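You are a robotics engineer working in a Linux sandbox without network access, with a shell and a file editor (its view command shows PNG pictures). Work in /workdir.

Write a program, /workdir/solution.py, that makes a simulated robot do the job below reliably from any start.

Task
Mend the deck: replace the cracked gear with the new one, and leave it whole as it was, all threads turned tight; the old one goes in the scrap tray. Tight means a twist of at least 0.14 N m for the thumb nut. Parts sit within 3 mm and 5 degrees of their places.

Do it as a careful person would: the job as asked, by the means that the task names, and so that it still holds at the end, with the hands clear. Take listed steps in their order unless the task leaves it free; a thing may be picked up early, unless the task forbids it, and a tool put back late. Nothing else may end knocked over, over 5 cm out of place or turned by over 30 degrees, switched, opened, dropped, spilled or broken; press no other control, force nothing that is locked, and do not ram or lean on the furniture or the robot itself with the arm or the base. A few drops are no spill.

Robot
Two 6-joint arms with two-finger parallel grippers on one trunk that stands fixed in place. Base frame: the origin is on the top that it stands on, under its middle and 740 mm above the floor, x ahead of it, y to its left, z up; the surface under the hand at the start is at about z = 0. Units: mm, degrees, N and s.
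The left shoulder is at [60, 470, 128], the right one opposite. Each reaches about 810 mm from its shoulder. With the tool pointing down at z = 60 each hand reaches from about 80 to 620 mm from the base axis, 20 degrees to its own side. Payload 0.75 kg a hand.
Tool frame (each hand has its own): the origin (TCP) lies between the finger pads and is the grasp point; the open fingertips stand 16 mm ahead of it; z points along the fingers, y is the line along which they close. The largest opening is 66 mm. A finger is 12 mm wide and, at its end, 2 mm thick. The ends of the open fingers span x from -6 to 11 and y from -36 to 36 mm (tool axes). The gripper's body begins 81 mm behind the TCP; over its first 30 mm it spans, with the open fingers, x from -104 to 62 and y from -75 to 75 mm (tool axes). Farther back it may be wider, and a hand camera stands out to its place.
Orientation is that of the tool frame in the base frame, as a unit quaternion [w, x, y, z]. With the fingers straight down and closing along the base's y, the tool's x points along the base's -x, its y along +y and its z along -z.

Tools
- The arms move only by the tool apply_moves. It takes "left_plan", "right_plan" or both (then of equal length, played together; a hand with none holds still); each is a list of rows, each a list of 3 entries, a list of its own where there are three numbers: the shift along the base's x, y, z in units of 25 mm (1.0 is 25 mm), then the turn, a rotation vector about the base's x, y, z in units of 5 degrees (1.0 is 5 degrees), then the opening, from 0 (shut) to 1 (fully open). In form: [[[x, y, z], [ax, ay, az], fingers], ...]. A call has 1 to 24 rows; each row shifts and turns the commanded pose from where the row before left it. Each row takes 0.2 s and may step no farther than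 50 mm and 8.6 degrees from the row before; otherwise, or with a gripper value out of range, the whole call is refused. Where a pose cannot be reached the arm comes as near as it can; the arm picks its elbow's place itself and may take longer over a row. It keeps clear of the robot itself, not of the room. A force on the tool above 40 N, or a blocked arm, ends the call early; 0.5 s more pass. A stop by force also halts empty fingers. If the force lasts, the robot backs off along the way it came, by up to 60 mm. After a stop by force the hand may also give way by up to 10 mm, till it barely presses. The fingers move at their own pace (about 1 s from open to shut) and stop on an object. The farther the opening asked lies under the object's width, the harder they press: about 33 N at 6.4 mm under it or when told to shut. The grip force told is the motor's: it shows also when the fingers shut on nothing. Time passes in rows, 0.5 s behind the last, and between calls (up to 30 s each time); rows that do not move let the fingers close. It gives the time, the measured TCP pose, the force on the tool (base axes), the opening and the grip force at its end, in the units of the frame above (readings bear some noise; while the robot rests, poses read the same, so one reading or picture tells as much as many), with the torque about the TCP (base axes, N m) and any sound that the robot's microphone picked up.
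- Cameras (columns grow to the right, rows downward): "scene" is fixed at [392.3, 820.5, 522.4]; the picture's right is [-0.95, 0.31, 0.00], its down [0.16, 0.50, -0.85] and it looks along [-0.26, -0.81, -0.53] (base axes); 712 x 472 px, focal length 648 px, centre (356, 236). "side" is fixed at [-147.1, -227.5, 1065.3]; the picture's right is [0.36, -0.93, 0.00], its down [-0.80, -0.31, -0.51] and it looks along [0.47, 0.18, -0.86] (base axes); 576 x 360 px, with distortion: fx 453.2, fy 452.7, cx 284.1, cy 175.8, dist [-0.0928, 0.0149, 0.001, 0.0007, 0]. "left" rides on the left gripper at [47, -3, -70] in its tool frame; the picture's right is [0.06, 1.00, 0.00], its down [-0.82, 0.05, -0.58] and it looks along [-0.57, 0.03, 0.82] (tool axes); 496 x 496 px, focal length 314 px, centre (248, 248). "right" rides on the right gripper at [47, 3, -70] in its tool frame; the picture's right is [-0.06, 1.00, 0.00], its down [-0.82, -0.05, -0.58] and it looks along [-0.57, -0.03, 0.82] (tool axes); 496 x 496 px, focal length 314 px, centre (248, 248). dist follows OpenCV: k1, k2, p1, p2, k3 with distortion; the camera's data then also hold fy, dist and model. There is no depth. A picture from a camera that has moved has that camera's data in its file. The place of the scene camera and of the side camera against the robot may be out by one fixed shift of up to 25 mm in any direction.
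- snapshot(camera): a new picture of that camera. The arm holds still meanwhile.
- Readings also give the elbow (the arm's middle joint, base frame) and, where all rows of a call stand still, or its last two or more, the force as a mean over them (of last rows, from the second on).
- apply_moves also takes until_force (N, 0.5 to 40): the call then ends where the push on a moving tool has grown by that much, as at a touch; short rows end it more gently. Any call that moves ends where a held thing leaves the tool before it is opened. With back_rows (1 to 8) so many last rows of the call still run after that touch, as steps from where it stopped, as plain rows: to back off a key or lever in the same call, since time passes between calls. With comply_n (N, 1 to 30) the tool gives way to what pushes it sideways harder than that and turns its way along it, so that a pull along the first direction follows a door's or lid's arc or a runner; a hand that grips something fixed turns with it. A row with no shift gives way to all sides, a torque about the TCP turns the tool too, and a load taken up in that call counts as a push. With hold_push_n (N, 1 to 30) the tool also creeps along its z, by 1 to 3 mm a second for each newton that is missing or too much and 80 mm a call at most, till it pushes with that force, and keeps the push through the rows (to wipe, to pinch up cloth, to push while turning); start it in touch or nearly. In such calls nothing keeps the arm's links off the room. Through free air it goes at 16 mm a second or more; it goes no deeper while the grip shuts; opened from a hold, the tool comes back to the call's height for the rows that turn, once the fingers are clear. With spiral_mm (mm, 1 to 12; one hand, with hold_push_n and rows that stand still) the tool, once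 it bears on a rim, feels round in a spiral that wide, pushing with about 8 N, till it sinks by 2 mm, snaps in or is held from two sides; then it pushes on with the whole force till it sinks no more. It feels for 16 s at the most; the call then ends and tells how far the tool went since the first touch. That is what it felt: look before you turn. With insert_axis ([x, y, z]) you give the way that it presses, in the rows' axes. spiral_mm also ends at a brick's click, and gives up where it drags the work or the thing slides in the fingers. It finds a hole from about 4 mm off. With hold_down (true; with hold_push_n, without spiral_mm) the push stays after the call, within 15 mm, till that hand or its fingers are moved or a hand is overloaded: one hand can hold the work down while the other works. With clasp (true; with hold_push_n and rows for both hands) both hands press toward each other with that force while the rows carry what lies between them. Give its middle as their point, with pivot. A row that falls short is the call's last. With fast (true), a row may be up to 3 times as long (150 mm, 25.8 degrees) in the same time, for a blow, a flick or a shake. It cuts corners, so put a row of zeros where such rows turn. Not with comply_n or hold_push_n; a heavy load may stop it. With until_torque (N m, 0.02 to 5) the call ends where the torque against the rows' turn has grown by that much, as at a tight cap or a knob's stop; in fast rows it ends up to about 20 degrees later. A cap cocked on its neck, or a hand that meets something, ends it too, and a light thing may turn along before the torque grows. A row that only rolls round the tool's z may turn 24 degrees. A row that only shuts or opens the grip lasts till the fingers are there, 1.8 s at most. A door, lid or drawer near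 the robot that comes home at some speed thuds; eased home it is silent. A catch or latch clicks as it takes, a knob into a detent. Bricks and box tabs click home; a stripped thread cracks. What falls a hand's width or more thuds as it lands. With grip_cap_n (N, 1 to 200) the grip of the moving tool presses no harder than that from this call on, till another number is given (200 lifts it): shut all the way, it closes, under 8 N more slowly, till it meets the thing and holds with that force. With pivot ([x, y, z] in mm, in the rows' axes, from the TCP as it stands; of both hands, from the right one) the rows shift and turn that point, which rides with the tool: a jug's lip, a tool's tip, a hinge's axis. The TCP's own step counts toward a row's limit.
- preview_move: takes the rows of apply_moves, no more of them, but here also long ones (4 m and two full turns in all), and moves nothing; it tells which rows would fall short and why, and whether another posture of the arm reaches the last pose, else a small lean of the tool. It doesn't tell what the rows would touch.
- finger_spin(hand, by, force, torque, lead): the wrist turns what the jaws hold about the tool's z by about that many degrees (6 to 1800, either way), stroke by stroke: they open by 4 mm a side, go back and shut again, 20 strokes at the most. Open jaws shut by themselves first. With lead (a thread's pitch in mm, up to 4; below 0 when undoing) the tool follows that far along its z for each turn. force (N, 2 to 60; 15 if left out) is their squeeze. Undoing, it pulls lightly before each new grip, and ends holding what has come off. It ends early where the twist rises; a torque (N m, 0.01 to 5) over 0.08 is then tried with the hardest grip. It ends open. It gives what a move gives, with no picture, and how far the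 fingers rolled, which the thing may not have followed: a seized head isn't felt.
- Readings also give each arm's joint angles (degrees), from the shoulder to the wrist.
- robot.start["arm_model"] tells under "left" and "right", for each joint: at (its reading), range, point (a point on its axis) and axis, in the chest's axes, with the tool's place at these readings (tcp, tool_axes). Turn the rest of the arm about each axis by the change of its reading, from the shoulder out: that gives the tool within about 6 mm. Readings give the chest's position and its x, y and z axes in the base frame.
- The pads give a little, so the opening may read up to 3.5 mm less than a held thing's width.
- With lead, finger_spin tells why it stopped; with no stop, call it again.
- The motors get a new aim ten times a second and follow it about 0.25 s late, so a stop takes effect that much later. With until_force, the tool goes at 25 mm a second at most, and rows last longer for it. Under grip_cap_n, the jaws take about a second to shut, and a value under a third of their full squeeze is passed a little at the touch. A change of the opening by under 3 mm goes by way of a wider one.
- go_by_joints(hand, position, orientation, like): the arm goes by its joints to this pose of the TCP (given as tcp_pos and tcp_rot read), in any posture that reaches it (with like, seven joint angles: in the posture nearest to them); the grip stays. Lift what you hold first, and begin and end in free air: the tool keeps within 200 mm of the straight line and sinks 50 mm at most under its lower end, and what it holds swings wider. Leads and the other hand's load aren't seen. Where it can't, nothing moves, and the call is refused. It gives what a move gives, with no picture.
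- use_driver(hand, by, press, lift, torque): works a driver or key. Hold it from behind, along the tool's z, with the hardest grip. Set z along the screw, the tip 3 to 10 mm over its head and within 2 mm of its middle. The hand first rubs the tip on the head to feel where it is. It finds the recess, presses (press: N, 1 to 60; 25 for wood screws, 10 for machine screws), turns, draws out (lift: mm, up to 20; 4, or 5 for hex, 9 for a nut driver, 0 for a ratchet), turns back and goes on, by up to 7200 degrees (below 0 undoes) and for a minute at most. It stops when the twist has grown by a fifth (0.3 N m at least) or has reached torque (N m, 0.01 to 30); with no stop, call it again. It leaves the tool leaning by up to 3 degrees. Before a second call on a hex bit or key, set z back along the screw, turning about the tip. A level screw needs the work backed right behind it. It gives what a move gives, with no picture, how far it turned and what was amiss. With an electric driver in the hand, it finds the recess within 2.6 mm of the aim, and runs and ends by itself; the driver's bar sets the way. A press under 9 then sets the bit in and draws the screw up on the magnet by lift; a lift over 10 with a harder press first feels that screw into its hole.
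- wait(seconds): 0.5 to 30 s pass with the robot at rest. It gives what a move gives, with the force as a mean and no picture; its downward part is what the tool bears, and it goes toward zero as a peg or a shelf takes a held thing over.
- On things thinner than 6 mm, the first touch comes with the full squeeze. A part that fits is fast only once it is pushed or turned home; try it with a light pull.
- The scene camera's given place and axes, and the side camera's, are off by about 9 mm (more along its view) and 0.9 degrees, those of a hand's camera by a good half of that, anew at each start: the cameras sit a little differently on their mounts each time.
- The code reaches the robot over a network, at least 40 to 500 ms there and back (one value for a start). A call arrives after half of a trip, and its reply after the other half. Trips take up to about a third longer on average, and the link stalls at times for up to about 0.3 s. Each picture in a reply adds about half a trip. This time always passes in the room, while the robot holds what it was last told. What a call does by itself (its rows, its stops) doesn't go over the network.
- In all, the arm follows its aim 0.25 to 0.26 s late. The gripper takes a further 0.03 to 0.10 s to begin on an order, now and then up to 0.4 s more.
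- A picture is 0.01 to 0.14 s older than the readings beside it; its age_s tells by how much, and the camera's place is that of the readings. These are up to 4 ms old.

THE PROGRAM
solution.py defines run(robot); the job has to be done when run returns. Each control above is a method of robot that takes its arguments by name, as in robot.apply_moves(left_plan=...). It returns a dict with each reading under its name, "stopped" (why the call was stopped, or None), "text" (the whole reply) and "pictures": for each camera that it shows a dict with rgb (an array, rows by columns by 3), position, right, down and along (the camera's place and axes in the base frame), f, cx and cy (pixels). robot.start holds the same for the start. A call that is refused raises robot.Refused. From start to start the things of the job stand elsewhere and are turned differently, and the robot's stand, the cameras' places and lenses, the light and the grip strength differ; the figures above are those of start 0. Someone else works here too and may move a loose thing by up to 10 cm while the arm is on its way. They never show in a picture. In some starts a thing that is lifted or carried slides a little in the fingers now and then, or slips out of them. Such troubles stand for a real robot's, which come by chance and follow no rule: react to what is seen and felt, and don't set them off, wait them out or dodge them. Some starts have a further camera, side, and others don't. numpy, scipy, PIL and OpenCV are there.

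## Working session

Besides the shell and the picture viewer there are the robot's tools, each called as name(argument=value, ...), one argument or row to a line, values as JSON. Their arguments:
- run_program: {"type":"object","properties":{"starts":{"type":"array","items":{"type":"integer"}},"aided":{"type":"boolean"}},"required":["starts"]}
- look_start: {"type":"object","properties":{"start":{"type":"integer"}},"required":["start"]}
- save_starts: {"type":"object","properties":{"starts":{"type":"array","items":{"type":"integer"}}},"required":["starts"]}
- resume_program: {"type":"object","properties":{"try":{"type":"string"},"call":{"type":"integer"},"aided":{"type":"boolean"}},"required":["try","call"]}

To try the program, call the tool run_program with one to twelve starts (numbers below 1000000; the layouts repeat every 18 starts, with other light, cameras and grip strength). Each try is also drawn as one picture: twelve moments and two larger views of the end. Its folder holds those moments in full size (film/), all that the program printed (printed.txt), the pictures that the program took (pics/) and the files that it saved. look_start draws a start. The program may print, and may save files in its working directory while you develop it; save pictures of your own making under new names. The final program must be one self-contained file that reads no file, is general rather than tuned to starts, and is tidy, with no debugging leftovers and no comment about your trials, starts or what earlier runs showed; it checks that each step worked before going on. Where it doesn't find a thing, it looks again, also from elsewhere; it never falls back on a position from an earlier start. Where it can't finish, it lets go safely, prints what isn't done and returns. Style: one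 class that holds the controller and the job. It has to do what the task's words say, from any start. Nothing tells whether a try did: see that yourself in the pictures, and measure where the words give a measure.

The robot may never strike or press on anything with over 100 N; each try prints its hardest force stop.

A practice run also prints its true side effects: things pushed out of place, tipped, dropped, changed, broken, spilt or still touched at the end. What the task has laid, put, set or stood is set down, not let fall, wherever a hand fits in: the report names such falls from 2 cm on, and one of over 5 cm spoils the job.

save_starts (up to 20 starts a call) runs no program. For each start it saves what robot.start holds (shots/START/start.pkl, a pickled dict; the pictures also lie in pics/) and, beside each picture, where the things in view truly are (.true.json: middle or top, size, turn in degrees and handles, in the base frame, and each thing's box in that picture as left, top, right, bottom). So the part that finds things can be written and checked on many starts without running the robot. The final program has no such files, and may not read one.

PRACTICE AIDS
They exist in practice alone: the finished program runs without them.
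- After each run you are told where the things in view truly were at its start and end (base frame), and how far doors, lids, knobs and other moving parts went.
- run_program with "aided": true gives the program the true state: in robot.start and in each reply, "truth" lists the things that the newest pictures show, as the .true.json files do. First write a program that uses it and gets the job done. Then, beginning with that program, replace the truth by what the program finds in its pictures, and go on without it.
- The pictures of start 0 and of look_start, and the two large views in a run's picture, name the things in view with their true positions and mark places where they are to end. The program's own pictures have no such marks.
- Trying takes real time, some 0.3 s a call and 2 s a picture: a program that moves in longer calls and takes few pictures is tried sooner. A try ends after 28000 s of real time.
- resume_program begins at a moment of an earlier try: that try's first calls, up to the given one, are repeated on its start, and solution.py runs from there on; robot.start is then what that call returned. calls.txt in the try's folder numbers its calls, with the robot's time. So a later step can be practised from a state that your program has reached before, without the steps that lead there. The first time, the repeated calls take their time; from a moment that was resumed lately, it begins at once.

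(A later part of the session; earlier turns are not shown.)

```bash
cd /workdir && cat p4_arm.py p5_job.py
```

```text
# ---------------------------------------------------------------- the job

JOINTS = [0, 1, 3, 4, 5, 6]
DEAD_BAND = np.array([0.06, 0.55, 0.28, 0.22, 0.05, 0.05])    # a joint's command leads it by this much
WRIST_REACH, TOOL_LENGTH, TIP = 603.0, 200.0, 15.8
FULL_OPENING = 66.0
TRAVEL_Z = 112.0
STILL, UP = np.zeros(6), np.eye(6)[2]


class DeckRepair:
    """The arm's controller and the steps of the repair."""

    def __init__(self, robot):
        self.robot = robot
        self.reading = robot.start
        self.mat = None

    # ------------------------------------------------------------ the arm

    def use(self, side):
        """Make this arm the one that all further moves and pictures refer to."""
        start = self.robot.start
        model, chest = start["arm_model"][side], np.round(start["chest position"])
        axes = np.array(model["axis"])[JOINTS]
        tool = pose(Rotation.from_matrix(np.transpose(model["tool_axes"])).as_matrix(), model["tcp"] + chest)
        self.chain = SimpleNamespace(axes=axes / norm(axes, axis=1)[:, None], at=np.array(model["at"])[JOINTS],
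                                     points=np.array(model["point"])[JOINTS] + chest, tool=tool)
        self.side, self.shoulder = side, self.chain.points[1]
        self.given_mount = inv(tool) @ camera_pose(start["pictures"][side])
        self.mount = self.given_mount
        self.offsets, self.slack = np.zeros(6), np.zeros(6)
        self.opening, self.roll_axis = FULL_OPENING, -UP[:3]
        self.q = self.read_joints()

    def read(self, name):
        return np.array(self.reading[f"{self.side}_{name}"], float)

    def read_joints(self):
        """The joint angles, refined by the finer reading of the tool's pose."""
        q = self.read("joint angles")[JOINTS]
        T, J = forward(self.chain, q)
        told = pose(Rotation.from_quat(np.roll(self.read("tcp_rot"), -1)).as_matrix(), self.read("tcp_pos"))
        weights = 1 / np.repeat([0.1, 0.06], 3) ** 2
        return q + np.linalg.solve(J.T @ (J * weights[:, None]) + np.eye(6) / 0.04 ** 2, J.T @ (weights * gap(T, told)))

    @property
    def tool(self):
        """Where the tool truly is."""
        return forward(self.chain, self.q + self.offsets)[0]

    def bearing(self, p):
        return heading(np.asarray(p)[:2] - self.shoulder[:2])

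    def within_reach(self, T):
        """The pose, leant away from the shoulder by as little as brings the wrist within reach."""
        axis = -unit(self.bearing(T[:3, 3]) + 90)
        for angle in np.arange(0, 60, 0.2):
            leant = pose(rot(axis * angle) @ T[:3, :3], T[:3, 3])
            if norm(apply(leant, [0, 0, -TOOL_LENGTH]) - self.shoulder) <= WRIST_REACH:
                break
        return leant

    def path(self, start, goal, pace):
        """Poses on the way to the goal, round the shoulder, so that the wrist never passes its stop."""
        ends = []
        for T in (start, goal):
            yaw, lean = yaw_and_lean(T)
            bearing = self.bearing(T[:3, 3])
            ends.append(np.r_[bearing, norm(T[:2, 3] - self.shoulder[:2]), T[2, 3], wrap(yaw - bearing), lean])
        way = ends[1] - ends[0]
        length = norm([np.radians(way[0]) * max(ends[0][1], ends[1][1]), way[1], way[2]])
        count = int(max(1, np.ceil(length / pace), np.ceil((abs(way[0] + way[3]) + norm(way[4:])) / 7.5)))
        return [self.within_reach(hand_pose(np.r_[self.shoulder[:2], v[2]] + v[1] * unit(v[0]), v[0] + v[3], v[4:]))
                for v in np.linspace(ends[0], ends[1], count + 1)[1:]]

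    def call(self, control, **arguments):
        self.reading = getattr(self.robot, control)(**arguments)
        self.q = self.read_joints()
        return self.reading

    def rows(self, step, longest=8.5):
        """The rows that shift and turn the command by this step."""
        count = int(np.ceil(max(norm(step[:3]) / 49, norm(step[3:]) / longest, 1e-6)))
        self.roll_axis = rot(step[3:]) @ self.roll_axis
        return [[(step[:3] / 25 / count).tolist(), (step[3:] / 5 / count).tolist(), self.opening / FULL_OPENING]] * count

    def roll_rows(self, angle, longest=23.5):
        """The rows that turn the wrist alone; positive is anticlockwise as seen from above."""
        return self.rows(np.r_[0, 0, 0, -self.roll_axis * angle], longest)

    def finger_rows(self, opening):
        self.opening = opening
        return self.rows(STILL)

    def play(self, rows, **options):
        """False if a call was stopped."""
        for k in range(0, len(rows), 24):
            if self.call("apply_moves", **{self.side + "_plan": rows[k:k + 24]}, **options)["stopped"]:
                return False
        return True

    def step(self, steps, **options):
        return self.play([row for step in steps for row in self.rows(step)], **options)

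    def follow(self, poses, **options):
        """Send the tool along these poses, leading each joint by its dead band. False if it was stopped."""
        q = self.q
        aims = [forward(self.chain, q + self.slack)[0]]
        for T in poses:
            ahead = inverse(self.chain, T, q + self.offsets) - self.offsets
            self.slack = np.where(np.abs(ahead - q) > 0.03, np.sign(ahead - q) * DEAD_BAND, self.slack)
            q = ahead
            aims.append(forward(self.chain, q + self.slack)[0])
        done = self.step([gap(a, b) for a, b in zip(aims, aims[1:])] + [STILL], **options)
        self.slack = np.clip(q + self.slack - self.q, -DEAD_BAND, DEAD_BAND) * done
        return done

    def move(self, goal, pace=30.0):
        return self.follow(self.path(self.tool, goal, pace))

    def settle(self, goal, across=0.45, height=1.0, tries=10):
        """Close in on a pose from above, by small hops that always load the joints the same way."""
        goal = self.within_reach(goal)
        for k in range(tries):
            miss = gap(self.tool, goal)
            if norm(miss[:2]) < across and abs(miss[2]) < height and norm(miss[3:]) < 0.8:
                return True
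            self.step([miss * (0.8 if k < 2 else 0.6) + 8 * UP, STILL, -4 * UP, -4 * UP, STILL])
        return False

    def set_fingers(self, opening, **options):
        self.play(self.finger_rows(opening), **options)

    # ------------------------------------------------------------ seeing

    def look(self):
        """A picture of the hand's camera, with the joint angles and the camera's true pose."""
        picture = self.robot.snapshot(camera=self.side)["pictures"][self.side]
        view = make_view(picture)
        self.q = view.q = inverse(self.chain, camera_pose(picture) @ inv(self.given_mount), self.q)
        view.opening = float(self.read("gripper_width"))
        self.place_view(view)
        return view

    def place_view(self, view):
        view.camera = forward(self.chain, view.q + self.offsets)[0] @ self.mount
        view.hidden = finger_shadow(view, self.mount, view.opening)

    def measure_mount(self, view):
        """Fit the fingers' outline; gives the camera's pose on the hand and the fit's quality."""
        bare = SimpleNamespace(**{**vars(view), "hidden": np.zeros_like(view.hidden)})
        rows = finger_edges(view.opening)
        rows[:, :3], rows[:, 3:6] = apply(inv(self.given_mount), rows[:, :3]), rows[:, 3:6] @ self.given_mount[:3, :3]
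        best = max((fit(bare, shift(z=z), lambda eye: rows, (36, 24, 12, 6, 3, 2), (0.4, 0.4, 0.4, 4, 4, 8))
                    for z in (0, -10, 10)), key=lambda found: found.quality)
        return self.given_mount @ inv(best.M), best.quality

    def is_mat(self, image):
        return (norm(chroma(image) - self.mat, axis=-1) < 0.11) & (image[..., 1] > 30)

    def learn_mat(self, view):
        tints = chroma(view.image)[~view.hidden & (view.image[..., 1] > 50)]
        self.mat = np.median(tints[(tints[:, 0] < -0.12) & (tints[:, 1] < 0)], axis=0)

    def deck_parts(self):
        return DECK + moved(OLD_GEAR, 0, GEAR_Z) + moved(BRIDGE, 0, BRIDGE_Z) + moved(NUT, -STUD_X, NUT_Z) + moved(NUT, STUD_X, NUT_Z)

    def seek_deck(self, view):
        """Search a whole picture for the deck; the best fit, or None."""
        xs, ys = (view.camera[k, 3] + np.arange(-450, 451, 3.0) for k in (0, 1))
        image, seen = from_above(view, view.camera, xs, ys, PLATE_Z)
        mat = self.is_mat(image) & seen
        if mat.sum() < 500:
            return None
        dark = seen & (image.max(2) < 0.65 * np.median(image[mat][:, 1]))
        matness, darkness = (seen * (2 * m.astype(np.float32) - 1) for m in (mat, dark))
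        grid = np.dstack(np.meshgrid(*[np.arange(-135, 136, 3.0)] * 2, indexing="ij"))
        guesses = []
        for yaw in range(0, 360, 8):
            x, y = grid @ unit(yaw)[:2], grid @ unit(yaw + 90)[:2]
            out = np.maximum(np.abs(x) - 85, np.abs(y - 14) - 62)
            zones = (out > 8) & (out < 24), out < -3, np.hypot(np.abs(x) - 21, y - 30) < 15, (out < -8) & (y < -22)
            around, inside, reels, bare = ((zone / zone.sum()).astype(np.float32) for zone in zones)
            score = cv2.filter2D(matness, -1, around - inside) + cv2.filter2D(darkness, -1, (reels - bare) / 2)
            i, j = np.unravel_index(score.argmax(), score.shape)
            guesses.append((score[i, j], standing([xs[i], ys[j], 0], yaw)))
        best = None
        for _, guess in sorted(guesses, key=lambda g: -g[0])[:5]:
            found = fit_parts(view, inv(view.camera) @ guess, self.deck_parts(), (16, 12, 8, 6, 4, 3, 2, 2), (4, 4, 8, 15, 15, 15))
            if best is None or found.quality > best.quality:
                best = found
        return best if best.quality > 0.6 and best.count > 100 else None

    def track_deck(self, view, wide=False):
        guess = inv(view.camera) @ self.deck
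        best = None
        for reaches, spread in (((4, 3, 2, 2), (0.5, 0.5, 0.5, 2, 2, 2)), ((12, 8, 5, 3, 2, 2), (1, 1, 2, 6, 6, 4)), ((30, 20, 12, 8, 5, 3, 2, 2), (2, 2, 4, 12, 12, 8))):
            found = fit_parts(view, guess, self.deck_parts(), reaches, spread)
            if best is None or found.quality > best.quality:
                best = found
            if best.quality > 0.8:
                break
        return best

    def calibrate(self, sightings, mount):
        """Find the joints' offsets and the camera's tilt that best explain these fits of the deck."""
        first = sightings[0][0].camera @ sightings[0][1].M
        middle = shift(z=45)
        spread = np.r_[0.01, 1.5, 1.5, 2.5, 2.5, 2.5, 0.3, 0.3, 0.3, 0.2, 0.2, 0.3]
        about_tips = inv(mount) @ shift(z=10)

        def unpack(v):
            return v[:6], mount @ about_tips @ nudge(v[6:12]) @ inv(about_tips), standing([*(first[:2, 3] + v[12:14]), 0], heading(first[:3, 0]) + v[14])

        def misses(v):
            offsets, camera, deck = unpack(v)
            rows = [gap(deck @ middle, forward(self.chain, view.q + offsets)[0] @ camera @ found.M @ middle)
                    / np.hypot(np.roll(found.error, 3) * 2, np.repeat([0.3, 0.15], 3)) for view, found in sightings]
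            return np.r_[np.ravel(rows), v[:12] / spread]

        solved = minimise(misses, np.zeros(15))
        self.offsets, self.mount, self.deck = unpack(solved)
        return misses(solved)
```

```bash
cd /workdir && cat explib.py exp5.py exp6.py devlib.py replay.py mont.py; cat summ.txt
```

```text
import sys,time,pickle,glob; sys.path.insert(0,'/workdir')
from devlib import Logged
def save(j,name):
    n=j.robot.count+getattr(j,'base_calls',0)
    pickle.dump({**{k:v for k,v in vars(j).items() if k!='robot'},'base_calls':n},open(f'state_{name}.pkl','wb')); print('== checkpoint',name,'call',n)
def restore(robot,run,name):
    j=DeckRepair(robot); vars(j).update(pickle.load(open(glob.glob(f'/workdir/runs/{run}*/state_{name}.pkl')[0],'rb'))); return j
def rep(j,tag,goal=None):
    r=j.reading; print(tag,'t%.0f'%r['time'],'tool',j.tool[:3,3],'' if goal is None else gap(goal,j.tool),'F',r['left_wrist_force'],r['left_wrist_torque'],'w',r['left_gripper_width'],r['left_grasp_force'],r['stopped'])
def extra(r):
    return [l for l in r['text'].split('\n') if not l.startswith(('right','chest','left_','time'))]
def truth(r,*names):
    return [(t['name'],t.get('middle'),t.get('turn')) if 'name' in t else t for t in r.get('truth',[]) if not names or any(n in str(t) for n in names)]
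def setup(robot):
    j=DeckRepair(robot)
    j.use('right'); j.move(hand_pose([270,-440,300],0))
    j.use('left')
    for b in (-50,-85,-20):
        j.move(hand_pose(np.r_[j.shoulder[:2],290]+280*unit(b),b)); v=j.look()
        mount,q=j.measure_mount(v); print('mount',q,gap(j.given_mount,mount))
        if q>.7: j.mount=mount; j.place_view(v)
        j.learn_mat(v); f=j.seek_deck(v)
        if f: break
    S=[(v,f)]; mount=j.mount; j.calibrate(S,mount)
    c=j.deck[:3,3]; b=j.bearing(c)
    for z,dy,lean in ((170,0,0),(130,50,0),(130,-50,0),(130,0,-15),(130,0,15),(120,0,0)):
        j.move(hand_pose(c+[0,0,z]-25*unit(b+dy),b+dy,unit(b+dy+90)*lean)); v=j.look(); f=j.track_deck(v)
        e=gap(j.deck,v.camera@f.M); S.append((v,f)); s=j.calibrate(S,mount)
    print('off',j.offsets,'deck',j.deck[:2,3],'mount change',gap(mount,j.mount),'rms',np.sqrt(np.mean(s**2)))
    return j
def relook(j,at):
    v=j.look(); f=j.track_deck(v); D=v.camera@f.M; print('  deck q %.2f n %d'%(f.quality,f.count),gap(j.deck@shift(*at),D@shift(*at)))
    if f.quality>.6: j.deck=D
    return v
def tr(j,*names):
    print('   truth',[(t['name'],t['centre'],t['yaw'],t['tilt']) for t in j.robot.last_truth if t['name'] in names])
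def over(j,goal,z=125):
    T=j.tool
    if T[2,3]<z-8: j.move(shift(z=z-T[2,3])@T,15)
    j.move(shift(z=z-goal[2,3])@goal)
def put(j,goal):
    over(j,goal); j.look(); j.move(shift(z=8)@goal,20); rep(j,'above',goal); j.look()
    for k in range(7):
        j.step([-2*UP]); rep(j,'lower',goal)
    j.look(); j.set_fingers(j.read('gripper_width')+12); rep(j,'open',goal); j.look(); j.move(shift(z=30)@j.tool,10); j.look()
def run(robot):
    robot=Logged(robot); j=setup(robot); save(j,'setup')
    for n,sx in enumerate((-1,1)):
        at=[sx*STUD_X,0,65]; mid=j.bearing(apply(j.deck,at)); S=(200,300)[n]
        G=lambda z,y=mid-S/2: hand_pose(apply(j.deck,at)+[0,0,z-65],y)
        over(j,G(77),110); j.set_fingers(28); relook(j,at)
        j.move(G(76.8),10); print(j.settle(G(76.8))); relook(j,at); print(j.settle(G(76.8))); rep(j,'at nut',G(77))
        j.play(j.roll_rows(S/2)); rep(j,'free roll',G(77,mid)); j.play(j.roll_rows(S/2)); rep(j,'free roll',G(77,mid+S/2)); j.play(j.roll_rows(-S)); rep(j,'free roll',G(77))
        for k in range(int(np.ceil(6.6*360/S))):
            j.play(j.finger_rows(0)+j.roll_rows(S)+j.rows(STILL)+j.finger_rows(27)+j.roll_rows(-S)); rep(j,'stroke',G(77))
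            if k%4==3: relook(j,at); tr(j,'thumb nut'); j.settle(G(77),.7)
        j.move(G(81.6,mid),10); relook(j,at); j.settle(G(81.6,mid)); j.set_fingers(0); T=j.tool
        for z in (6,25):
            j.move(shift(z=z)@T,5); rep(j,'lift'); relook(j,at); tr(j,'thumb nut','tape deck')
        put(j,hand_pose([230+50*n,270,17.8],-50)); tr(j,'thumb nut'); save(j,f'nut{n}')
    at=[0,0,55]; yaw=heading(j.deck[:3,0]); G=lambda z: hand_pose(apply(j.deck,at)+[0,0,z-55],heading(j.deck[:3,0]))
    over(j,G(67),105); j.set_fingers(30); relook(j,at); j.move(G(67.3),10); j.settle(G(67.3)); relook(j,at); j.settle(G(67.3)); j.set_fingers(0); rep(j,'bridge',G(67.3)); relook(j,at); T=j.tool
    save(j,'bridgegrip')
    for z in (6,14,24,45):
        j.move(shift(z=z)@T,3); rep(j,'lift',T); relook(j,at); tr(j,'gear bridge','tape deck')
    put(j,hand_pose([330,340,17.3],-40)); tr(j,'gear bridge'); save(j,'bridge')
    G=lambda z,y=0: hand_pose(apply(j.deck,at)+[0,0,z-55],heading(j.deck[:3,0])+90+y)
    over(j,G(67),110); j.set_fingers(26); relook(j,at); j.move(G(80,-90),10); relook(j,at); j.move(G(80),10); relook(j,at)
    j.move(G(55.5),10); j.settle(G(55.5)); relook(j,at); j.settle(G(55.5)); j.set_fingers(0); rep(j,'gear',G(55.5)); relook(j,at); T=j.tool
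    save(j,'geargrip')
    for z in (6,14,24,45):
        j.move(shift(z=z)@T,3); rep(j,'lift',T); relook(j,at); tr(j,'cracked gear','tape deck')
    save(j,'gearout')
def run(robot):
    robot=Logged(robot); j=DeckRepair(robot)
    j.use('right')
    if j.tool[1,3]>-300: j.move(hand_pose([270,-440,300],0))
    j.use('left'); V=[]
    for r,b in ((250,0),(260,-45),(260,-85),(430,-70),(420,-48)):
        print(j.move(hand_pose(np.r_[j.shoulder[:2],320]+r*unit(b),b),45)); V.append(j.look())
    ms=[j.measure_mount(v) for v in V]
    for m,q in ms: print('mount %.2f'%q,gap(j.given_mount,m))
    mount=j.mount=max(ms,key=lambda m:m[1])[0]
    for v in V: j.place_view(v)
    j.learn_mat(V[1]); print('mat',j.mat)
    F=[j.seek_deck(v) for v in V[1:4]]; print([f and (round(f.quality,2),int(f.count)) for f in F])
    S=[max(((v,f) for v,f in zip(V[1:4],F) if f),key=lambda s:s[1].count)]; j.calibrate(S,mount)
    c=j.deck[:3,3]; b=j.bearing(c)
    for z,dy,lean in ((170,0,0),(130,60,0),(130,-60,0),(135,0,-15),(135,0,15)):
        g=hand_pose(c+[0,0,z]-25*unit(b+dy),b+dy,unit(b+dy+90)*lean)
        ok=j.move(g,45); v=j.look(); f=j.track_deck(v)
        e=gap(j.deck,v.camera@f.M); S.append((v,f)); s=j.calibrate(S,mount); print(ok,'%.2f %d'%(f.quality,f.count),e,'miss',gap(j.tool,g))
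    print('off',j.offsets,'deck',j.deck[:2,3],'mount change',gap(mount,j.mount),'rms',np.sqrt(np.mean(s**2)))
    T={t['name']:t for t in robot.start['truth']}
    true=np.array(T['cracked gear']['centre']); fix=standing(j.shoulder,j.bearing(j.deck[:3,3])-j.bearing(true))@shift(*-j.shoulder)
    print('deck off',apply(fix,true)-j.deck[:3,3],j.bearing(j.deck[:3,3])-j.bearing(true))
    save(j,'setup')
    for sx in (-1,1):
        p=apply(j.deck,[sx*STUD_X,0,79]); b=j.bearing(p)
        if norm(p[:2]-j.shoulder[:2])<200:
            j.move(hand_pose(p+[0,0,35],b)); j.look(); axis=j.roll_axis
            for a in (170,-170):
                r=robot.preview_move(left_plan=j.rows(-35*UP)+j.roll_rows(a,10)); print(sx,a,r['text'])
    g=apply(fix,T['gear']['centre']); j.move(shift(z=140-j.tool[2,3])@j.tool); j.move(hand_pose([g[0],g[1],130],-90)); j.look()
    for z,y in ((70,-90),(45,-90),(45,-130)):
        j.move(hand_pose([g[0],g[1],z],y)); j.look()
    j.move(shift(z=130-j.tool[2,3])@j.tool)
    g=apply(fix,(T['scrap tray'].get('centre') or T['scrap tray']['top'])); G=hand_pose([g[0],g[1],130],j.bearing(g)); j.move(G); j.look(); print('tray',gap(j.tool,G))
import numpy as np, time, pickle
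from scipy.spatial.transform import Rotation as Rot
np.set_printoptions(precision=2,suppress=True,linewidth=200)
def q2R(q): return Rot.from_quat([q[1],q[2],q[3],q[0]]).as_matrix()
def down(yaw,pitch=0):
    return Rot.from_euler('z',yaw,degrees=True).as_matrix()@Rot.from_euler('y',pitch,degrees=True).as_matrix()@np.diag([-1.,1,-1])
class Arm:
    def __init__(s,robot,side):
        s.robot=robot; s.side=side; r=s.r=robot.start
        s.p=np.array(r[side+'_tcp_pos']); s.R=q2R(r[side+'_tcp_rot']); s.g=r[side+'_gripper_width']/66 if r[side+'_gripper_width']<65 else 1.0
    def rep(s,tag=''):
        r=s.r;a=s.side
        e=Rot.from_matrix(q2R(r[a+'_tcp_rot'])@s.R.T).as_rotvec(degrees=True)
        print(tag,a[0],'t',r['time'],'cmd',np.round(s.p,1),'err',np.round(np.array(r[a+'_tcp_pos'])-s.p,1),np.round(e,1),'F',r[a+'_wrist_force'],r[a+'_wrist_torque'],'w',r[a+'_gripper_width'],r[a+'_grasp_force'],r['stopped'])
    def go(s,p=None,R=None,g=None,step=25,tail=0,quiet=False,**kw):
        if g is not None: s.g=g
        p=s.p if p is None else np.array(p,float); R=s.R if R is None else R
        d=p-s.p; w=Rot.from_matrix(R@s.R.T).as_rotvec(degrees=True)
        n=int(max(1,np.ceil(np.linalg.norm(d)/step),np.ceil(np.linalg.norm(w)/8)))
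        rows=[[list(d/n/25),list(w/n/5),s.g]]*n+[[[0,0,0],[0,0,0],s.g]]*tail
        for i in range(0,len(rows),24):
            s.r=s.robot.apply_moves(**{s.side+'_plan':rows[i:i+24]},**kw)
            if s.r['stopped']: break
        s.p=p; s.R=R
        if not quiet: s.rep()
        return s.r
    def snap(s):
        return s.robot.snapshot(camera=s.side)

class Logged:
    """records calls and replies to log.pkl"""
    def __init__(s,robot):
        s._r=robot; s.start=robot.start; s.Refused=robot.Refused; s.log=[]; s.count=0; s.last_truth=[]; s.f=open('log.pkl','wb'); s._add('start',{},robot.start)
    def _add(s,n,kw,r):
        import cv2
        r=dict(r); r['pictures']={c:dict(p,rgb=cv2.imencode('.png',p['rgb'])[1]) for c,p in (r.get('pictures') or {}).items()}
        pickle.dump((n,kw,r),s.f); s.f.flush()
    def note(s,**kw): s._add('note',kw,{})
    def __getattr__(s,n):
        f=getattr(s._r,n)
        def g(**kw):
            s.count+=1; r=f(**kw); s._add(n,kw,r); s.last_truth=r.get('truth') or s.last_truth; return r
        return g
def load(run,pics=True):
    import cv2,glob
    d=glob.glob(f'/workdir/runs/{run}*')[0]; out=[]
    with open(d+'/log.pkl','rb') as f:
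        while True:
            try: e=pickle.load(f)
            except EOFError: break
            if pics:
                for p in e[2]['pictures'].values(): p['rgb']=cv2.imdecode(p['rgb'],1)
            out.append(e)
    return out
class Kin:
    def __init__(s,start,side):
        m=start['arm_model'][side]; k=[0,1,3,4,5,6]; c=np.array(start['chest position'])
        s.at=np.array(m['at'])[k]; s.pt=np.array(m['point'])[k]+c; s.ax=np.array(m['axis'])[k]; s.ax/=np.linalg.norm(s.ax,axis=1)[:,None]
        s.tcp=np.array(m['tcp'])+c; s.R0=Rot.from_matrix(np.array(m['tool_axes']).T).as_matrix()
    def fk(s,q,jac=False):
        R=np.eye(3); t=np.zeros(3); A=[];P=[]
        for j in range(6):
            A.append(R@s.ax[j]); P.append(R@s.pt[j]+t)
            Rj=Rot.from_rotvec(s.ax[j]*np.radians(q[j]-s.at[j])).as_matrix()
            t=t+R@(s.pt[j]-Rj@s.pt[j]); R=R@Rj
        p=R@s.tcp+t
        if jac:
            A=np.array(A); return p,R@s.R0,np.vstack([np.cross(A,p-np.array(P)).T*np.pi/180,A.T])
        return p,R@s.R0
    def ik(s,p,R,q):
        q=np.array(q,float)
        for i in range(30):
            a,B,J=s.fk(q,True); e=np.r_[p-a,Rot.from_matrix(R@B.T).as_rotvec(degrees=True)]
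            if np.abs(e).max()<1e-4: break
            d=np.linalg.solve(J.T@J+1e-6*np.eye(6),J.T@e); q+=d*min(1,20/np.abs(d).max())
        return q
def joints(r,side): return np.array(r[side+'_joint angles'])[[0,1,3,4,5,6]]
"""replays a logged run: robot whose calls return the logged replies in order"""
from devlib import *
class Replay:
    def __init__(s,run):
        s.log=load(run); s.start=s.log[0][2]; s.i=0
    def __getattr__(s,n):
        def g(**kw):
            s.i+=1
            while s.log[s.i][0]=='note': s.i+=1
            assert s.log[s.i][0]==n,(s.i,n,s.log[s.i][0]); return s.log[s.i][2]
        return g
def views(run,src,side='left'):
    """a controller and all hand views in a run, with log index"""
    R=Replay(run); j=src.DeckRepair(R); j.use(side); out=[]
    for i,(n,kw,r) in enumerate(R.log):
        if n=='snapshot' and kw['camera']==side:
            R.i=i-1; v=j.look(); v.i=i; out.append(v)
        elif side+'_tcp_pos' in r: j.reading=r; j.q=j.read_joints()
    return R,j,out
import sys,cv2,numpy as np,os
# usage: mont.py out.png cols scale files...
out,cols,scale=sys.argv[1],int(sys.argv[2]),float(sys.argv[3])
ims=[]
for f in sys.argv[4:]:
    im=cv2.imread(f); im=cv2.resize(im,None,fx=scale,fy=scale,interpolation=cv2.INTER_CUBIC if scale>1 else cv2.INTER_AREA)
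    cv2.putText(im,os.path.basename(f)[:-4],(5,18),0,0.55,(0,255,255),2); ims.append(im)
h=max(i.shape[0] for i in ims); w=max(i.shape[1] for i in ims)
ims=[cv2.copyMakeBorder(i,0,h-i.shape[0],0,w-i.shape[1],0) for i in ims]
while len(ims)%cols: ims.append(np.zeros_like(ims[0]))
cv2.imwrite(out,np.vstack([np.hstack(ims[i:i+cols]) for i in range(0,len(ims),cols)]))
== start 0 L [380.9, 424.9, 298.3] R [396.9, -469.5, 292.4] sh [60.0, 470.0, 0.0] [0.1, -0.0, 128.0]
   cam scene [392. 820. 522.] [-0.26 -0.81 -0.53] (472, 712, 3) 648.4 None
   cam right [ 351. -467.  363.] [ 0.56 -0.03 -0.83] (496, 496, 3) 313.8 None
   cam left [334. 422. 369.] [ 0.56  0.04 -0.83] (496, 496, 3) 313.8 None
   cam side [-147. -228. 1065.] [ 0.47  0.18 -0.86] (360, 576, 3) 453.2 [-0.0928  0.0149  0.001   0.0007  0.    ]
      ('cracked gear', (95.0, 299.0, 41.0)) [39.0, 39.0, 16.0] -86.0 ['left', 'right', 'scene', 'side']
      ('gear', (361.0, 340.0, 8.0)) [39.0, 39.0, 16.0] 158.0 ['left', 'right', 'scene', 'side']
      ('gear bridge', (95.0, 299.0, 55.0)) [122.0, 18.0, 9.0] -86.0 ['left', 'right', 'scene', 'side']
      ('keypad case', (246.0, -360.0, 13.0)) [86.0, 188.0, 26.0] -90.0 ['left', 'right', 'scene', 'side']
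      ('leaflet', (509.0, 228.0, 133.0)) [420.0, 193.0, 265.0] -90.0 ['left', 'right', 'scene', 'side']
      ('leaflet', (515.0, -255.0, 133.0)) [420.0, 193.0, 265.0] -90.0 ['left', 'right', 'scene', 'side']
      ('scrap tray', (144.0, 92.0, 4.0)) [70.0, 90.0] 124.0 ['left', 'right', 'scene', 'side']
      ('switch board', (246.0, -235.0, 6.0)) [59.0, 160.0, 11.0] -87.0 ['left', 'right', 'scene', 'side']
      ('tape deck', (109.0, 300.0, 34.0)) [170.0, 124.0, 67.0] -86.0 ['left', 'right', 'scene', 'side']
      ('thumb nut', (91.0, 351.0, 65.0)) [20.0, 20.0, 12.0] -86.0 ['left', 'right', 'scene', 'side']
      ('thumb nut', (99.0, 247.0, 65.0)) [20.0, 20.0, 12.0] -86.0 ['left', 'right', 'scene', 'side']
== start 1 L [300.6, 292.0, 320.4] R [288.7, -4.7, 217.5] sh [60.0, 470.0, 0.0] [-0.1, -0.0, 127.9]
   cam scene [-246. -493.  411.] [ 0.68  0.67 -0.31] (472, 712, 3) 648.4 None
   cam right [242.  -0. 287.] [ 0.57 -0.05 -0.82] (496, 496, 3) 313.8 None
   cam left [254. 288. 391.] [ 0.57  0.04 -0.82] (496, 496, 3) 313.8 None
   cam side [ 61. 172. 921.] [ 0.23 -0.14 -0.96] (360, 576, 3) 392.0 [-0.0928  0.0149  0.001   0.0007  0.    ]
      ('cracked gear', (200.0, 114.0, 41.0)) [39.0, 39.0, 16.0] -95.0 ['left', 'right', 'scene', 'side']
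      ('gear', (357.0, 209.0, 8.0)) [39.0, 39.0, 16.0] 46.0 ['left', 'right', 'scene', 'side']
      ('gear bridge', (200.0, 114.0, 55.0)) [122.0, 18.0, 9.0] -95.0 ['left', 'right', 'scene', 'side']
      ('leaflet', (571.0, 50.0, 133.0)) [420.0, 193.0, 265.0] -88.0 ['left', 'right', 'scene', 'side']
      ('scrap tray', (300.0, -100.0, 4.0)) [70.0, 90.0] 159.0 ['left', 'right', 'scene', 'side']
< truncated lines 243-359 >
...ide']
      ('top frame', (346.0, -265.0, 13.0)) [86.0, 188.0, 25.0] -92.0 ['left', 'right', 'scene', 'side']
== start 9 L [320.3, 148.1, 266.1] R [335.8, -107.6, 255.5] sh [60.0, 470.0, 0.0] [-0.0, -0.1, 128.0]
   cam scene [107. 807. 390.] [ 0.2  -0.93 -0.29] (472, 712, 3) 648.4 None
   cam right [ 290. -104.  326.] [ 0.57 -0.04 -0.82] (496, 496, 3) 313.8 None
   cam left [274. 144. 336.] [ 0.57  0.04 -0.82] (496, 496, 3) 313.8 None
   cam side [ 90. 125. 946.] [ 0.19 -0.03 -0.98] (360, 576, 3) 359.2 [-0.0928  0.0149  0.001   0.0007  0.    ]
      ('cracked gear', (191.0, 18.0, 41.0)) [39.0, 39.0, 16.0] -36.0 ['left', 'right', 'scene', 'side']
      ('gear', (371.0, 122.0, 8.0)) [39.0, 39.0, 16.0] -157.0 ['left', 'right', 'scene', 'side']
      ('gear bridge', (191.0, 18.0, 55.0)) [122.0, 18.0, 9.0] -36.0 ['left', 'right', 'scene', 'side']
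      ('leaflet', (615.0, -405.0, 133.0)) [420.0, 193.0, 265.0] -90.0 ['left', 'right', 'scene', 'side']
      ('leaflet', (623.0, 98.0, 133.0)) [420.0, 193.0, 265.0] -90.0 ['left', 'right', 'scene', 'side']
      ('scrap tray', (414.0, -50.0, 4.0)) [70.0, 90.0] -150.0 ['left', 'right', 'scene', 'side']
      ('scrap tray', (414.0, -50.0, 10.0)) [80.0, 100.0, 20.0] -150.0 ['left', 'right', 'scene', 'side']
      ('switch board', (346.0, -385.0, 6.0)) [59.0, 160.0, 11.0] -87.0 ['left', 'right', 'scene', 'side']
      ('tape deck', (199.0, 29.0, 34.0)) [170.0, 124.0, 67.0] -36.0 ['left', 'right', 'scene', 'side']
      ('thumb nut', (149.0, 48.0, 65.0)) [20.0, 20.0, 12.0] -36.0 ['left', 'right', 'scene', 'side']
      ('thumb nut', (233.0, -12.0, 65.0)) [20.0, 20.0, 12.0] -36.0 ['left', 'right', 'scene', 'side']
      ('top frame', (346.0, -265.0, 13.0)) [86.0, 188.0, 25.0] -92.0 ['left', 'right', 'scene', 'side']
== start 10 L [282.1, 429.0, 331.2] R [395.4, -470.9, 203.1] sh [60.0, 470.0, 0.0] [0.0, 0.0, 127.9]
   cam scene [ 94. 808. 516.] [ 0.2  -0.85 -0.49] (472, 712, 3) 648.4 None
   cam right [ 350. -467.  274.] [ 0.56 -0.04 -0.82] (496, 496, 3) 313.8 None
   cam left [236. 426. 401.] [ 0.57  0.04 -0.82] (496, 496, 3) 313.8 None
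   cam side [  92. -105. 1069.] [ 0.28  0.14 -0.95] (360, 576, 3) 416.0 [-0.0928  0.0149  0.001   0.0007  0.    ]
      ('cracked gear', (208.0, 243.0, 41.0)) [39.0, 39.0, 16.0] -63.0 ['left', 'right', 'scene', 'side']
      ('gear', (356.0, 221.0, 8.0)) [39.0, 39.0, 16.0] -13.0 ['left', 'right', 'scene', 'side']
      ('gear bridge', (208.0, 243.0, 55.0)) [122.0, 18.0, 9.0] -63.0 ['left', 'right', 'scene', 'side']
      ('keypad case', (296.0, -410.0, 13.0)) [86.0, 188.0, 26.0] -90.0 ['left', 'right', 'scene', 'side']
      ('leaflet', (552.0, 200.0, 133.0)) [420.0, 193.0, 265.0] -96.0 ['left', 'right', 'scene', 'side']
      ('leaflet', (565.0, -305.0, 133.0)) [420.0, 193.0, 265.0] -90.0 ['left', 'right', 'scene', 'side']
      ('scrap tray', (350.0, 24.0, 4.0)) [70.0, 90.0] 128.0 ['left', 'right', 'scene', 'side']
      ('switch board', (296.0, -285.0, 6.0)) [59.0, 160.0, 11.0] -87.0 ['left', 'right', 'scene', 'side']
      ('tape deck', (220.0, 249.0, 34.0)) [170.0, 124.0, 67.0] -63.0 ['left', 'right', 'scene', 'side']
      ('thumb nut', (184.0, 289.0, 65.0)) [20.0, 20.0, 12.0] -63.0 ['left', 'right', 'scene', 'side']
      ('thumb nut', (231.0, 196.0, 65.0)) [20.0, 20.0, 12.0] -63.0 ['left', 'right', 'scene', 'side']
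      ('top frame', (296.0, -165.0, 13.0)) [86.0, 188.0, 25.0] -92.0 ['left', 'right', 'scene', 'side']
== start 11 L [302.8, 289.3, 325.9] R [350.0, -45.2, 217.7] sh [60.0, 470.0, 0.0] [-0.1, -0.2, 128.1]
   cam scene [137. 781. 363.] [ 0.12 -0.96 -0.25] (472, 712, 3) 648.4 None
   cam right [304. -41. 288.] [ 0.56 -0.05 -0.82] (496, 496, 3) 313.8 None
   cam left [257. 285. 396.] [ 0.56  0.04 -0.82] (496, 496, 3) 313.8 None
   cam side [-181.   22. 1214.] [ 0.38  0.04 -0.92] (360, 576, 3) 453.2 [-0.0928  0.0149  0.001   0.0007  0.    ]
      ('cracked gear', (255.0, 145.0, 41.0)) [39.0, 39.0, 16.0] -49.0 ['left', 'right', 'scene', 'side']
      ('gear', (225.0, -2.0, 8.0)) [39.0, 39.0, 16.0] 52.0 ['left', 'right', 'scene', 'side']
      ('gear bridge', (255.0, 145.0, 55.0)) [122.0, 18.0, 9.0] -49.0 ['left', 'right', 'scene', 'side']
      ('leaflet', (548.0, -12.0, 133.0)) [420.0, 193.0, 265.0] -90.0 ['left', 'right', 'scene', 'side']
      ('scrap tray', (353.0, -130.0, 4.0)) [70.0, 90.0] -135.0 ['left', 'right', 'scene', 'side']
      ('scrap tray', (353.0, -130.0, 10.0)) [80.0, 100.0, 20.0] -135.0 ['left', 'right', 'scene', 'side']
      ('switch board', (296.0, -435.0, 6.0)) [59.0, 160.0, 11.0] -87.0 ['left', 'right', 'scene', 'side']
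      ('tape deck', (265.0, 154.0, 34.0)) [170.0, 124.0, 67.0] -49.0 ['left', 'right', 'scene', 'side']
      ('thumb nut', (221.0, 184.0, 65.0)) [20.0, 20.0, 12.0] -49.0 ['left', 'right', 'scene', 'side']
      ('thumb nut', (289.0, 105.0, 65.0)) [20.0, 20.0, 12.0] -49.0 ['left', 'right', 'scene', 'side']
      ('top frame', (296.0, -315.0, 13.0)) [86.0, 188.0, 25.0] -92.0 ['left', 'right', 'scene', 'side']
== start 12 L [328.9, 257.7, 275.3] R [352.2, -31.6, 218.1] sh [60.0, 470.0, 0.0] [-0.1, -0.2, 128.0]
   cam scene [-214.  537.  472.] [ 0.68 -0.63 -0.38] (472, 712, 3) 648.4 None
   cam right [306. -27. 288.] [ 0.57 -0.04 -0.82] (496, 496, 3) 313.8 None
   cam left [283. 254. 345.] [ 0.56  0.04 -0.82] (496, 496, 3) 313.8 None
   cam side [ 128. -182.  877.] [ 0.23  0.35 -0.91] (360, 576, 3) 453.2 [-0.0928  0.0149  0.001   0.0007  0.    ]
      ('cracked gear', (290.0, 123.0, 41.0)) [39.0, 39.0, 16.0] -90.0 ['left', 'right', 'scene', 'side']
      ('gear', (477.0, 151.0, 8.0)) [39.0, 39.0, 16.0] 171.0 ['left', 'right', 'scene', 'side']
      ('gear bridge', (290.0, 123.0, 55.0)) [122.0, 18.0, 9.0] -90.0 ['left', 'right', 'scene', 'side']
      ('leaflet', (623.0, 78.0, 133.0)) [420.0, 193.0, 265.0] -89.0 ['left', 'right', 'scene', 'side']
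      ('scrap tray', (436.0, -102.0, 4.0)) [70.0, 90.0] -96.0 ['left', 'right', 'scene', 'side']
      ('scrap tray', (436.0, -102.0, 10.0)) [80.0, 100.0, 20.0] -96.0 ['left', 'right', 'scene', 'side']
      ('switch board', (346.0, -385.0, 6.0)) [59.0, 160.0, 11.0] -87.0 ['left', 'right', 'scene', 'side']
      ('tape deck', (304.0, 123.0, 34.0)) [170.0, 124.0, 67.0] -90.0 ['left', 'right', 'scene', 'side']
      ('thumb nut', (289.0, 175.0, 65.0)) [20.0, 20.0, 12.0] -90.0 ['left', 'right', 'scene', 'side']
      ('thumb nut', (290.0, 71.0, 65.0)) [20.0, 20.0, 12.0] -90.0 ['left', 'right', 'scene', 'side']
      ('top frame', (346.0, -265.0, 13.0)) [86.0, 188.0, 25.0] -92.0 ['left', 'right', 'scene', 'side']
== start 13 L [322.5, 442.9, 263.1] R [289.0, 5.1, 218.4] sh [60.0, 470.0, 0.0] [0.1, 0.2, 127.9]
   cam scene [  -1. -498.  329.] [ 0.11  0.96 -0.25] (472, 712, 3) 637.2 None
   cam right [242.   9. 288.] [ 0.57 -0.04 -0.82] (496, 496, 3) 313.8 None
   cam left [276. 440. 334.] [ 0.56  0.04 -0.82] (496, 496, 3) 313.8 None
   cam side [-174.  100. 1233.] [ 0.28  0.07 -0.96] (360, 576, 3) 453.2 [-0.0928  0.0149  0.001   0.0007  0.    ]
      ('cracked gear', (132.0, 268.0, 41.0)) [39.0, 39.0, 16.0] -92.0 ['left', 'right', 'scene', 'side']
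      ('gear', (292.0, 300.0, 8.0)) [39.0, 39.0, 16.0] 101.0 ['left', 'right', 'scene', 'side']
      ('gear bridge', (132.0, 268.0, 55.0)) [122.0, 18.0, 9.0] -92.0 ['left', 'right', 'scene', 'side']
      ('keypad case', (196.0, -360.0, 13.0)) [86.0, 188.0, 26.0] -90.0 ['left', 'right', 'scene', 'side']
      ('leaflet', (463.0, 253.0, 133.0)) [420.0, 193.0, 265.0] -91.0 ['left', 'right', 'scene', 'side']
      ('leaflet', (465.0, -255.0, 133.0)) [420.0, 193.0, 265.0] -90.0 ['left', 'right', 'scene', 'side']
      ('scrap tray', (130.0, 45.0, 4.0)) [70.0, 90.0] -79.0 ['left', 'right', 'scene', 'side']
      ('scrap tray', (130.0, 45.0, 10.0)) [80.0, 100.0, 20.0] -79.0 ['left', 'right', 'scene', 'side']
      ('switch board', (196.0, -235.0, 6.0)) [59.0, 160.0, 11.0] -87.0 ['left', 'right', 'scene', 'side']
      ('tape deck', (146.0, 268.0, 34.0)) [170.0, 124.0, 67.0] -92.0 ['left', 'right', 'scene', 'side']
      ('thumb nut', (130.0, 216.0, 65.0)) [20.0, 20.0, 12.0] -92.0 ['left', 'right', 'scene', 'side']
      ('thumb nut', (133.0, 320.0, 65.0)) [20.0, 20.0, 12.0] -92.0 ['left', 'right', 'scene', 'side']
      ('top frame', (196.0, -115.0, 13.0)) [86.0, 188.0, 25.0] -92.0 ['left', 'right', 'scene', 'side']
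== start 14 L [313.1, 162.5, 268.0] R [347.1, -64.1, 218.1] sh [60.0, 470.0, 0.0] [-0.1, 0.1, 128.0]
   cam scene [-317.  464.  356.] [ 0.77 -0.6  -0.23] (472, 712, 3) 648.4 None
   cam right [299. -60. 288.] [ 0.56 -0.04 -0.82] (496, 496, 3) 313.8 None
   cam left [267. 160. 338.] [ 0.56  0.04 -0.82] (496, 496, 3) 313.8 None
   cam side [ 112. -186.  890.] [ 0.23  0.31 -0.92] (360, 576, 3) 453.2 [-0.0928  0.0149  0.001   0.0007  0.    ]
      ('cracked gear', (231.0, 76.0, 41.0)) [39.0, 39.0, 16.0] -80.0 ['left', 'right', 'scene', 'side']
      ('gear', (431.0, 103.0, 8.0)) [39.0, 39.0, 16.0] 154.0 ['left', 'right', 'scene', 'side']
      ('gear bridge', (231.0, 76.0, 55.0)) [122.0, 18.0, 9.0] -80.0 ['left', 'right', 'scene', 'side']
      ('leaflet', (613.0, 32.0, 133.0)) [420.0, 193.0, 265.0] -84.0 ['left', 'right', 'scene', 'side']
      ('scrap tray', (401.0, -87.0, 4.0)) [70.0, 90.0] 170.0 ['left', 'right', 'scene', 'side']
      ('scrap tray', (401.0, -87.0, 10.0)) [80.0, 100.0, 20.0] 170.0 ['left', 'right', 'scene', 'side']
      ('tape deck', (245.0, 78.0, 34.0)) [170.0, 124.0, 67.0] -80.0 ['left', 'right', 'scene', 'side']
      ('thumb nut', (222.0, 127.0, 65.0)) [20.0, 20.0, 12.0] -80.0 ['left', 'right', 'scene', 'side']
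      ('thumb nut', (240.0, 25.0, 65.0)) [20.0, 20.0, 12.0] -80.0 ['left', 'right', 'scene', 'side']
      ('top frame', (346.0, -365.0, 13.0)) [86.0, 188.0, 25.0] -92.0 ['left', 'right', 'scene', 'side']
== start 15 L [314.1, 359.9, 298.2] R [395.6, -469.5, 203.3] sh [60.0, 470.0, 0.0] [0.1, -0.0, 128.0]
   cam scene [ 80. 917. 550.] [ 0.17 -0.84 -0.52] (472, 712, 3) 648.4 None
   cam right [ 349. -466.  274.] [ 0.56 -0.03 -0.82] (496, 496, 3) 313.8 None
   cam left [268. 357. 368.] [ 0.57  0.04 -0.82] (496, 496, 3) 313.8 None
   cam side [ 314.   98. 1151.] [-0.1   0.17 -0.98] (360, 576, 3) 453.2 [-0.0928  0.0149  0.001   0.0007  0.    ]
      ('cracked gear', (150.0, 252.0, 41.0)) [39.0, 39.0, 16.0] -73.0 ['left', 'right', 'scene', 'side']
      ('gear', (348.0, 295.0, 8.0)) [39.0, 39.0, 16.0] 177.0 ['left', 'right', 'scene', 'side']
      ('gear bridge', (150.0, 252.0, 55.0)) [122.0, 18.0, 9.0] -73.0 ['left', 'right', 'scene', 'side']
      ('keypad case', (246.0, -310.0, 13.0)) [86.0, 188.0, 26.0] -90.0 ['left', 'right', 'scene', 'side']
      ('leaflet', (515.0, -205.0, 133.0)) [420.0, 193.0, 265.0] -90.0 ['left', 'right', 'scene', 'side']
      ('leaflet', (529.0, 349.0, 133.0)) [420.0, 193.0, 265.0] -90.0 ['left', 'right', 'scene', 'side']
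      ('scrap tray', (344.0, 198.0, 4.0)) [70.0, 90.0] -101.0 ['left', 'right', 'scene', 'side']
      ('scrap tray', (344.0, 198.0, 10.0)) [80.0, 100.0, 20.0] -101.0 ['left', 'right', 'scene', 'side']
      ('switch board', (246.0, -185.0, 6.0)) [59.0, 160.0, 11.0] -87.0 ['left', 'right', 'scene', 'side']
      ('tape deck', (163.0, 256.0, 34.0)) [170.0, 124.0, 67.0] -73.0 ['left', 'right', 'scene', 'side']
      ('thumb nut', (134.0, 302.0, 65.0)) [20.0, 20.0, 12.0] -73.0 ['left', 'right', 'scene', 'side']
      ('thumb nut', (165.0, 202.0, 65.0)) [20.0, 20.0, 12.0] -73.0 ['left', 'right', 'scene', 'side']
== start 16 L [354.0, 221.9, 220.3] R [331.4, -119.7, 219.4] sh [60.0, 470.0, 0.0] [-0.1, -0.1, 128.0]
   cam scene [-280. -432.  492.] [ 0.65  0.65 -0.39] (472, 712, 3) 648.4 None
   cam right [ 284. -116.  289.] [ 0.57 -0.04 -0.82] (496, 496, 3) 313.8 None
   cam left [308. 219. 290.] [ 0.56  0.04 -0.82] (496, 496, 3) 313.8 None
   cam side [143. 131. 962.] [ 0.12 -0.02 -0.99] (360, 576, 3) 354.0 [-0.0928  0.0149  0.001   0.0007  0.    ]
      ('cracked gear', (201.0, 59.0, 41.0)) [39.0, 39.0, 16.0] -97.0 ['left', 'right', 'scene', 'side']
      ('gear', (475.0, 52.0, 8.0)) [39.0, 39.0, 16.0] -112.0 ['left', 'right', 'scene', 'side']
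      ('gear bridge', (201.0, 59.0, 55.0)) [122.0, 18.0, 9.0] -97.0 ['left', 'right', 'scene', 'side']
      ('keypad case', (346.0, -510.0, 13.0)) [86.0, 188.0, 26.0] -90.0 ['left', 'right', 'scene', 'side']
      ('leaflet', (615.0, -405.0, 133.0)) [420.0, 193.0, 265.0] -90.0 ['left', 'right', 'scene', 'side']
      ('leaflet', (619.0, 125.0, 133.0)) [420.0, 193.0, 265.0] -89.0 ['left', 'right', 'scene', 'side']
      ('scrap tray', (402.0, -35.0, 4.0)) [70.0, 90.0] -95.0 ['left', 'right', 'scene', 'side']
      ('scrap tray', (402.0, -35.0, 10.0)) [80.0, 100.0, 20.0] -95.0 ['left', 'right', 'scene', 'side']
      ('switch board', (346.0, -385.0, 6.0)) [59.0, 160.0, 11.0] -87.0 ['left', 'right', 'scene', 'side']
      ('tape deck', (215.0, 57.0, 34.0)) [170.0, 124.0, 67.0] -97.0 ['left', 'right', 'scene', 'side']
      ('thumb nut', (195.0, 7.0, 65.0)) [20.0, 20.0, 12.0] -97.0 ['left', 'right', 'scene', 'side']
      ('thumb nut', (208.0, 111.0, 65.0)) [20.0, 20.0, 12.0] -97.0 ['left', 'right', 'scene', 'side']
      ('top frame', (346.0, -265.0, 13.0)) [86.0, 188.0, 25.0] -92.0 ['left', 'right', 'scene', 'side']
== start 17 L [288.9, 422.4, 311.4] R [395.7, -470.7, 203.3] sh [60.0, 470.0, 0.0] [-0.1, 0.1, 127.9]
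   cam scene [-366. -711.  399.] [ 0.72  0.66 -0.21] (472, 712, 3) 648.4 None
   cam right [ 350. -468.  274.] [ 0.56 -0.03 -0.83] (496, 496, 3) 313.8 None
   cam left [242. 419. 382.] [ 0.57  0.04 -0.82] (496, 496, 3) 313.8 None
   cam side [ -93.  197. 1050.] [ 0.38 -0.14 -0.92] (360, 576, 3) 453.2 [-0.0928  0.0149  0.001   0.0007  0.    ]
      ('cracked gear', (274.0, 236.0, 41.0)) [39.0, 39.0, 16.0] -113.0 ['left', 'right', 'scene', 'side']
      ('gear', (203.0, 435.0, 8.0)) [39.0, 39.0, 16.0] -23.0 ['left', 'right', 'scene', 'side']
      ('gear bridge', (274.0, 236.0, 55.0)) [122.0, 18.0, 9.0] -113.0 ['left', 'right', 'scene', 'side']
      ('keypad case', (246.0, -360.0, 13.0)) [86.0, 188.0, 26.0] -90.0 ['left', 'right', 'scene', 'side']
      ('leaflet', (498.0, 324.0, 133.0)) [420.0, 193.0, 265.0] -88.0 ['left', 'right', 'scene', 'side']
      ('leaflet', (515.0, -255.0, 133.0)) [420.0, 193.0, 265.0] -90.0 ['left', 'right', 'scene', 'side']
      ('scrap tray', (279.0, 23.0, 4.0)) [70.0, 90.0] -83.0 ['left', 'right', 'scene', 'side']
      ('switch board', (246.0, -235.0, 6.0)) [59.0, 160.0, 11.0] -87.0 ['left', 'right', 'scene', 'side']
      ('tape deck', (287.0, 230.0, 34.0)) [170.0, 124.0, 67.0] -113.0 ['left', 'right', 'scene', 'side']
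      ('thumb nut', (254.0, 188.0, 65.0)) [20.0, 20.0, 12.0] -113.0 ['left', 'right', 'scene', 'side']
      ('thumb nut', (295.0, 283.0, 65.0)) [20.0, 20.0, 12.0] -113.0 ['left', 'right', 'scene', 'side']
      ('top frame', (246.0, -115.0, 13.0)) [86.0, 188.0, 25.0] -92.0 ['left', 'right', 'scene', 'side']
```

```bash
cd /workdir && ls runs | tr '\n' ' '; ls runs/014_start0/pics; python3 mont.py /tmp/m.png 3 0.9 start0/pics/000_scene.png runs/014_start0/pics/*left.png
```

```text
002_start1 003_start4 004_start4 005_start12 005_start4 006_start4 007_start4 008_start4 009_start4 010_start4 010_start7 011_start4 012_start4 013_start4 014_start0 014_start11 014_start12 014_start13 014_start15 014_start16 014_start17 014_start2 014_start3 014_start6 014_start8 014_start9 000_left.json
000_left.png
000_right.json
000_right.png
000_scene.json
000_scene.png
000_side.json
000_side.png
002_left.json
002_left.png
004_left.json
004_left.png
007_left.json
007_left.png
009_left.json
009_left.png
011_left.json
011_left.png
```

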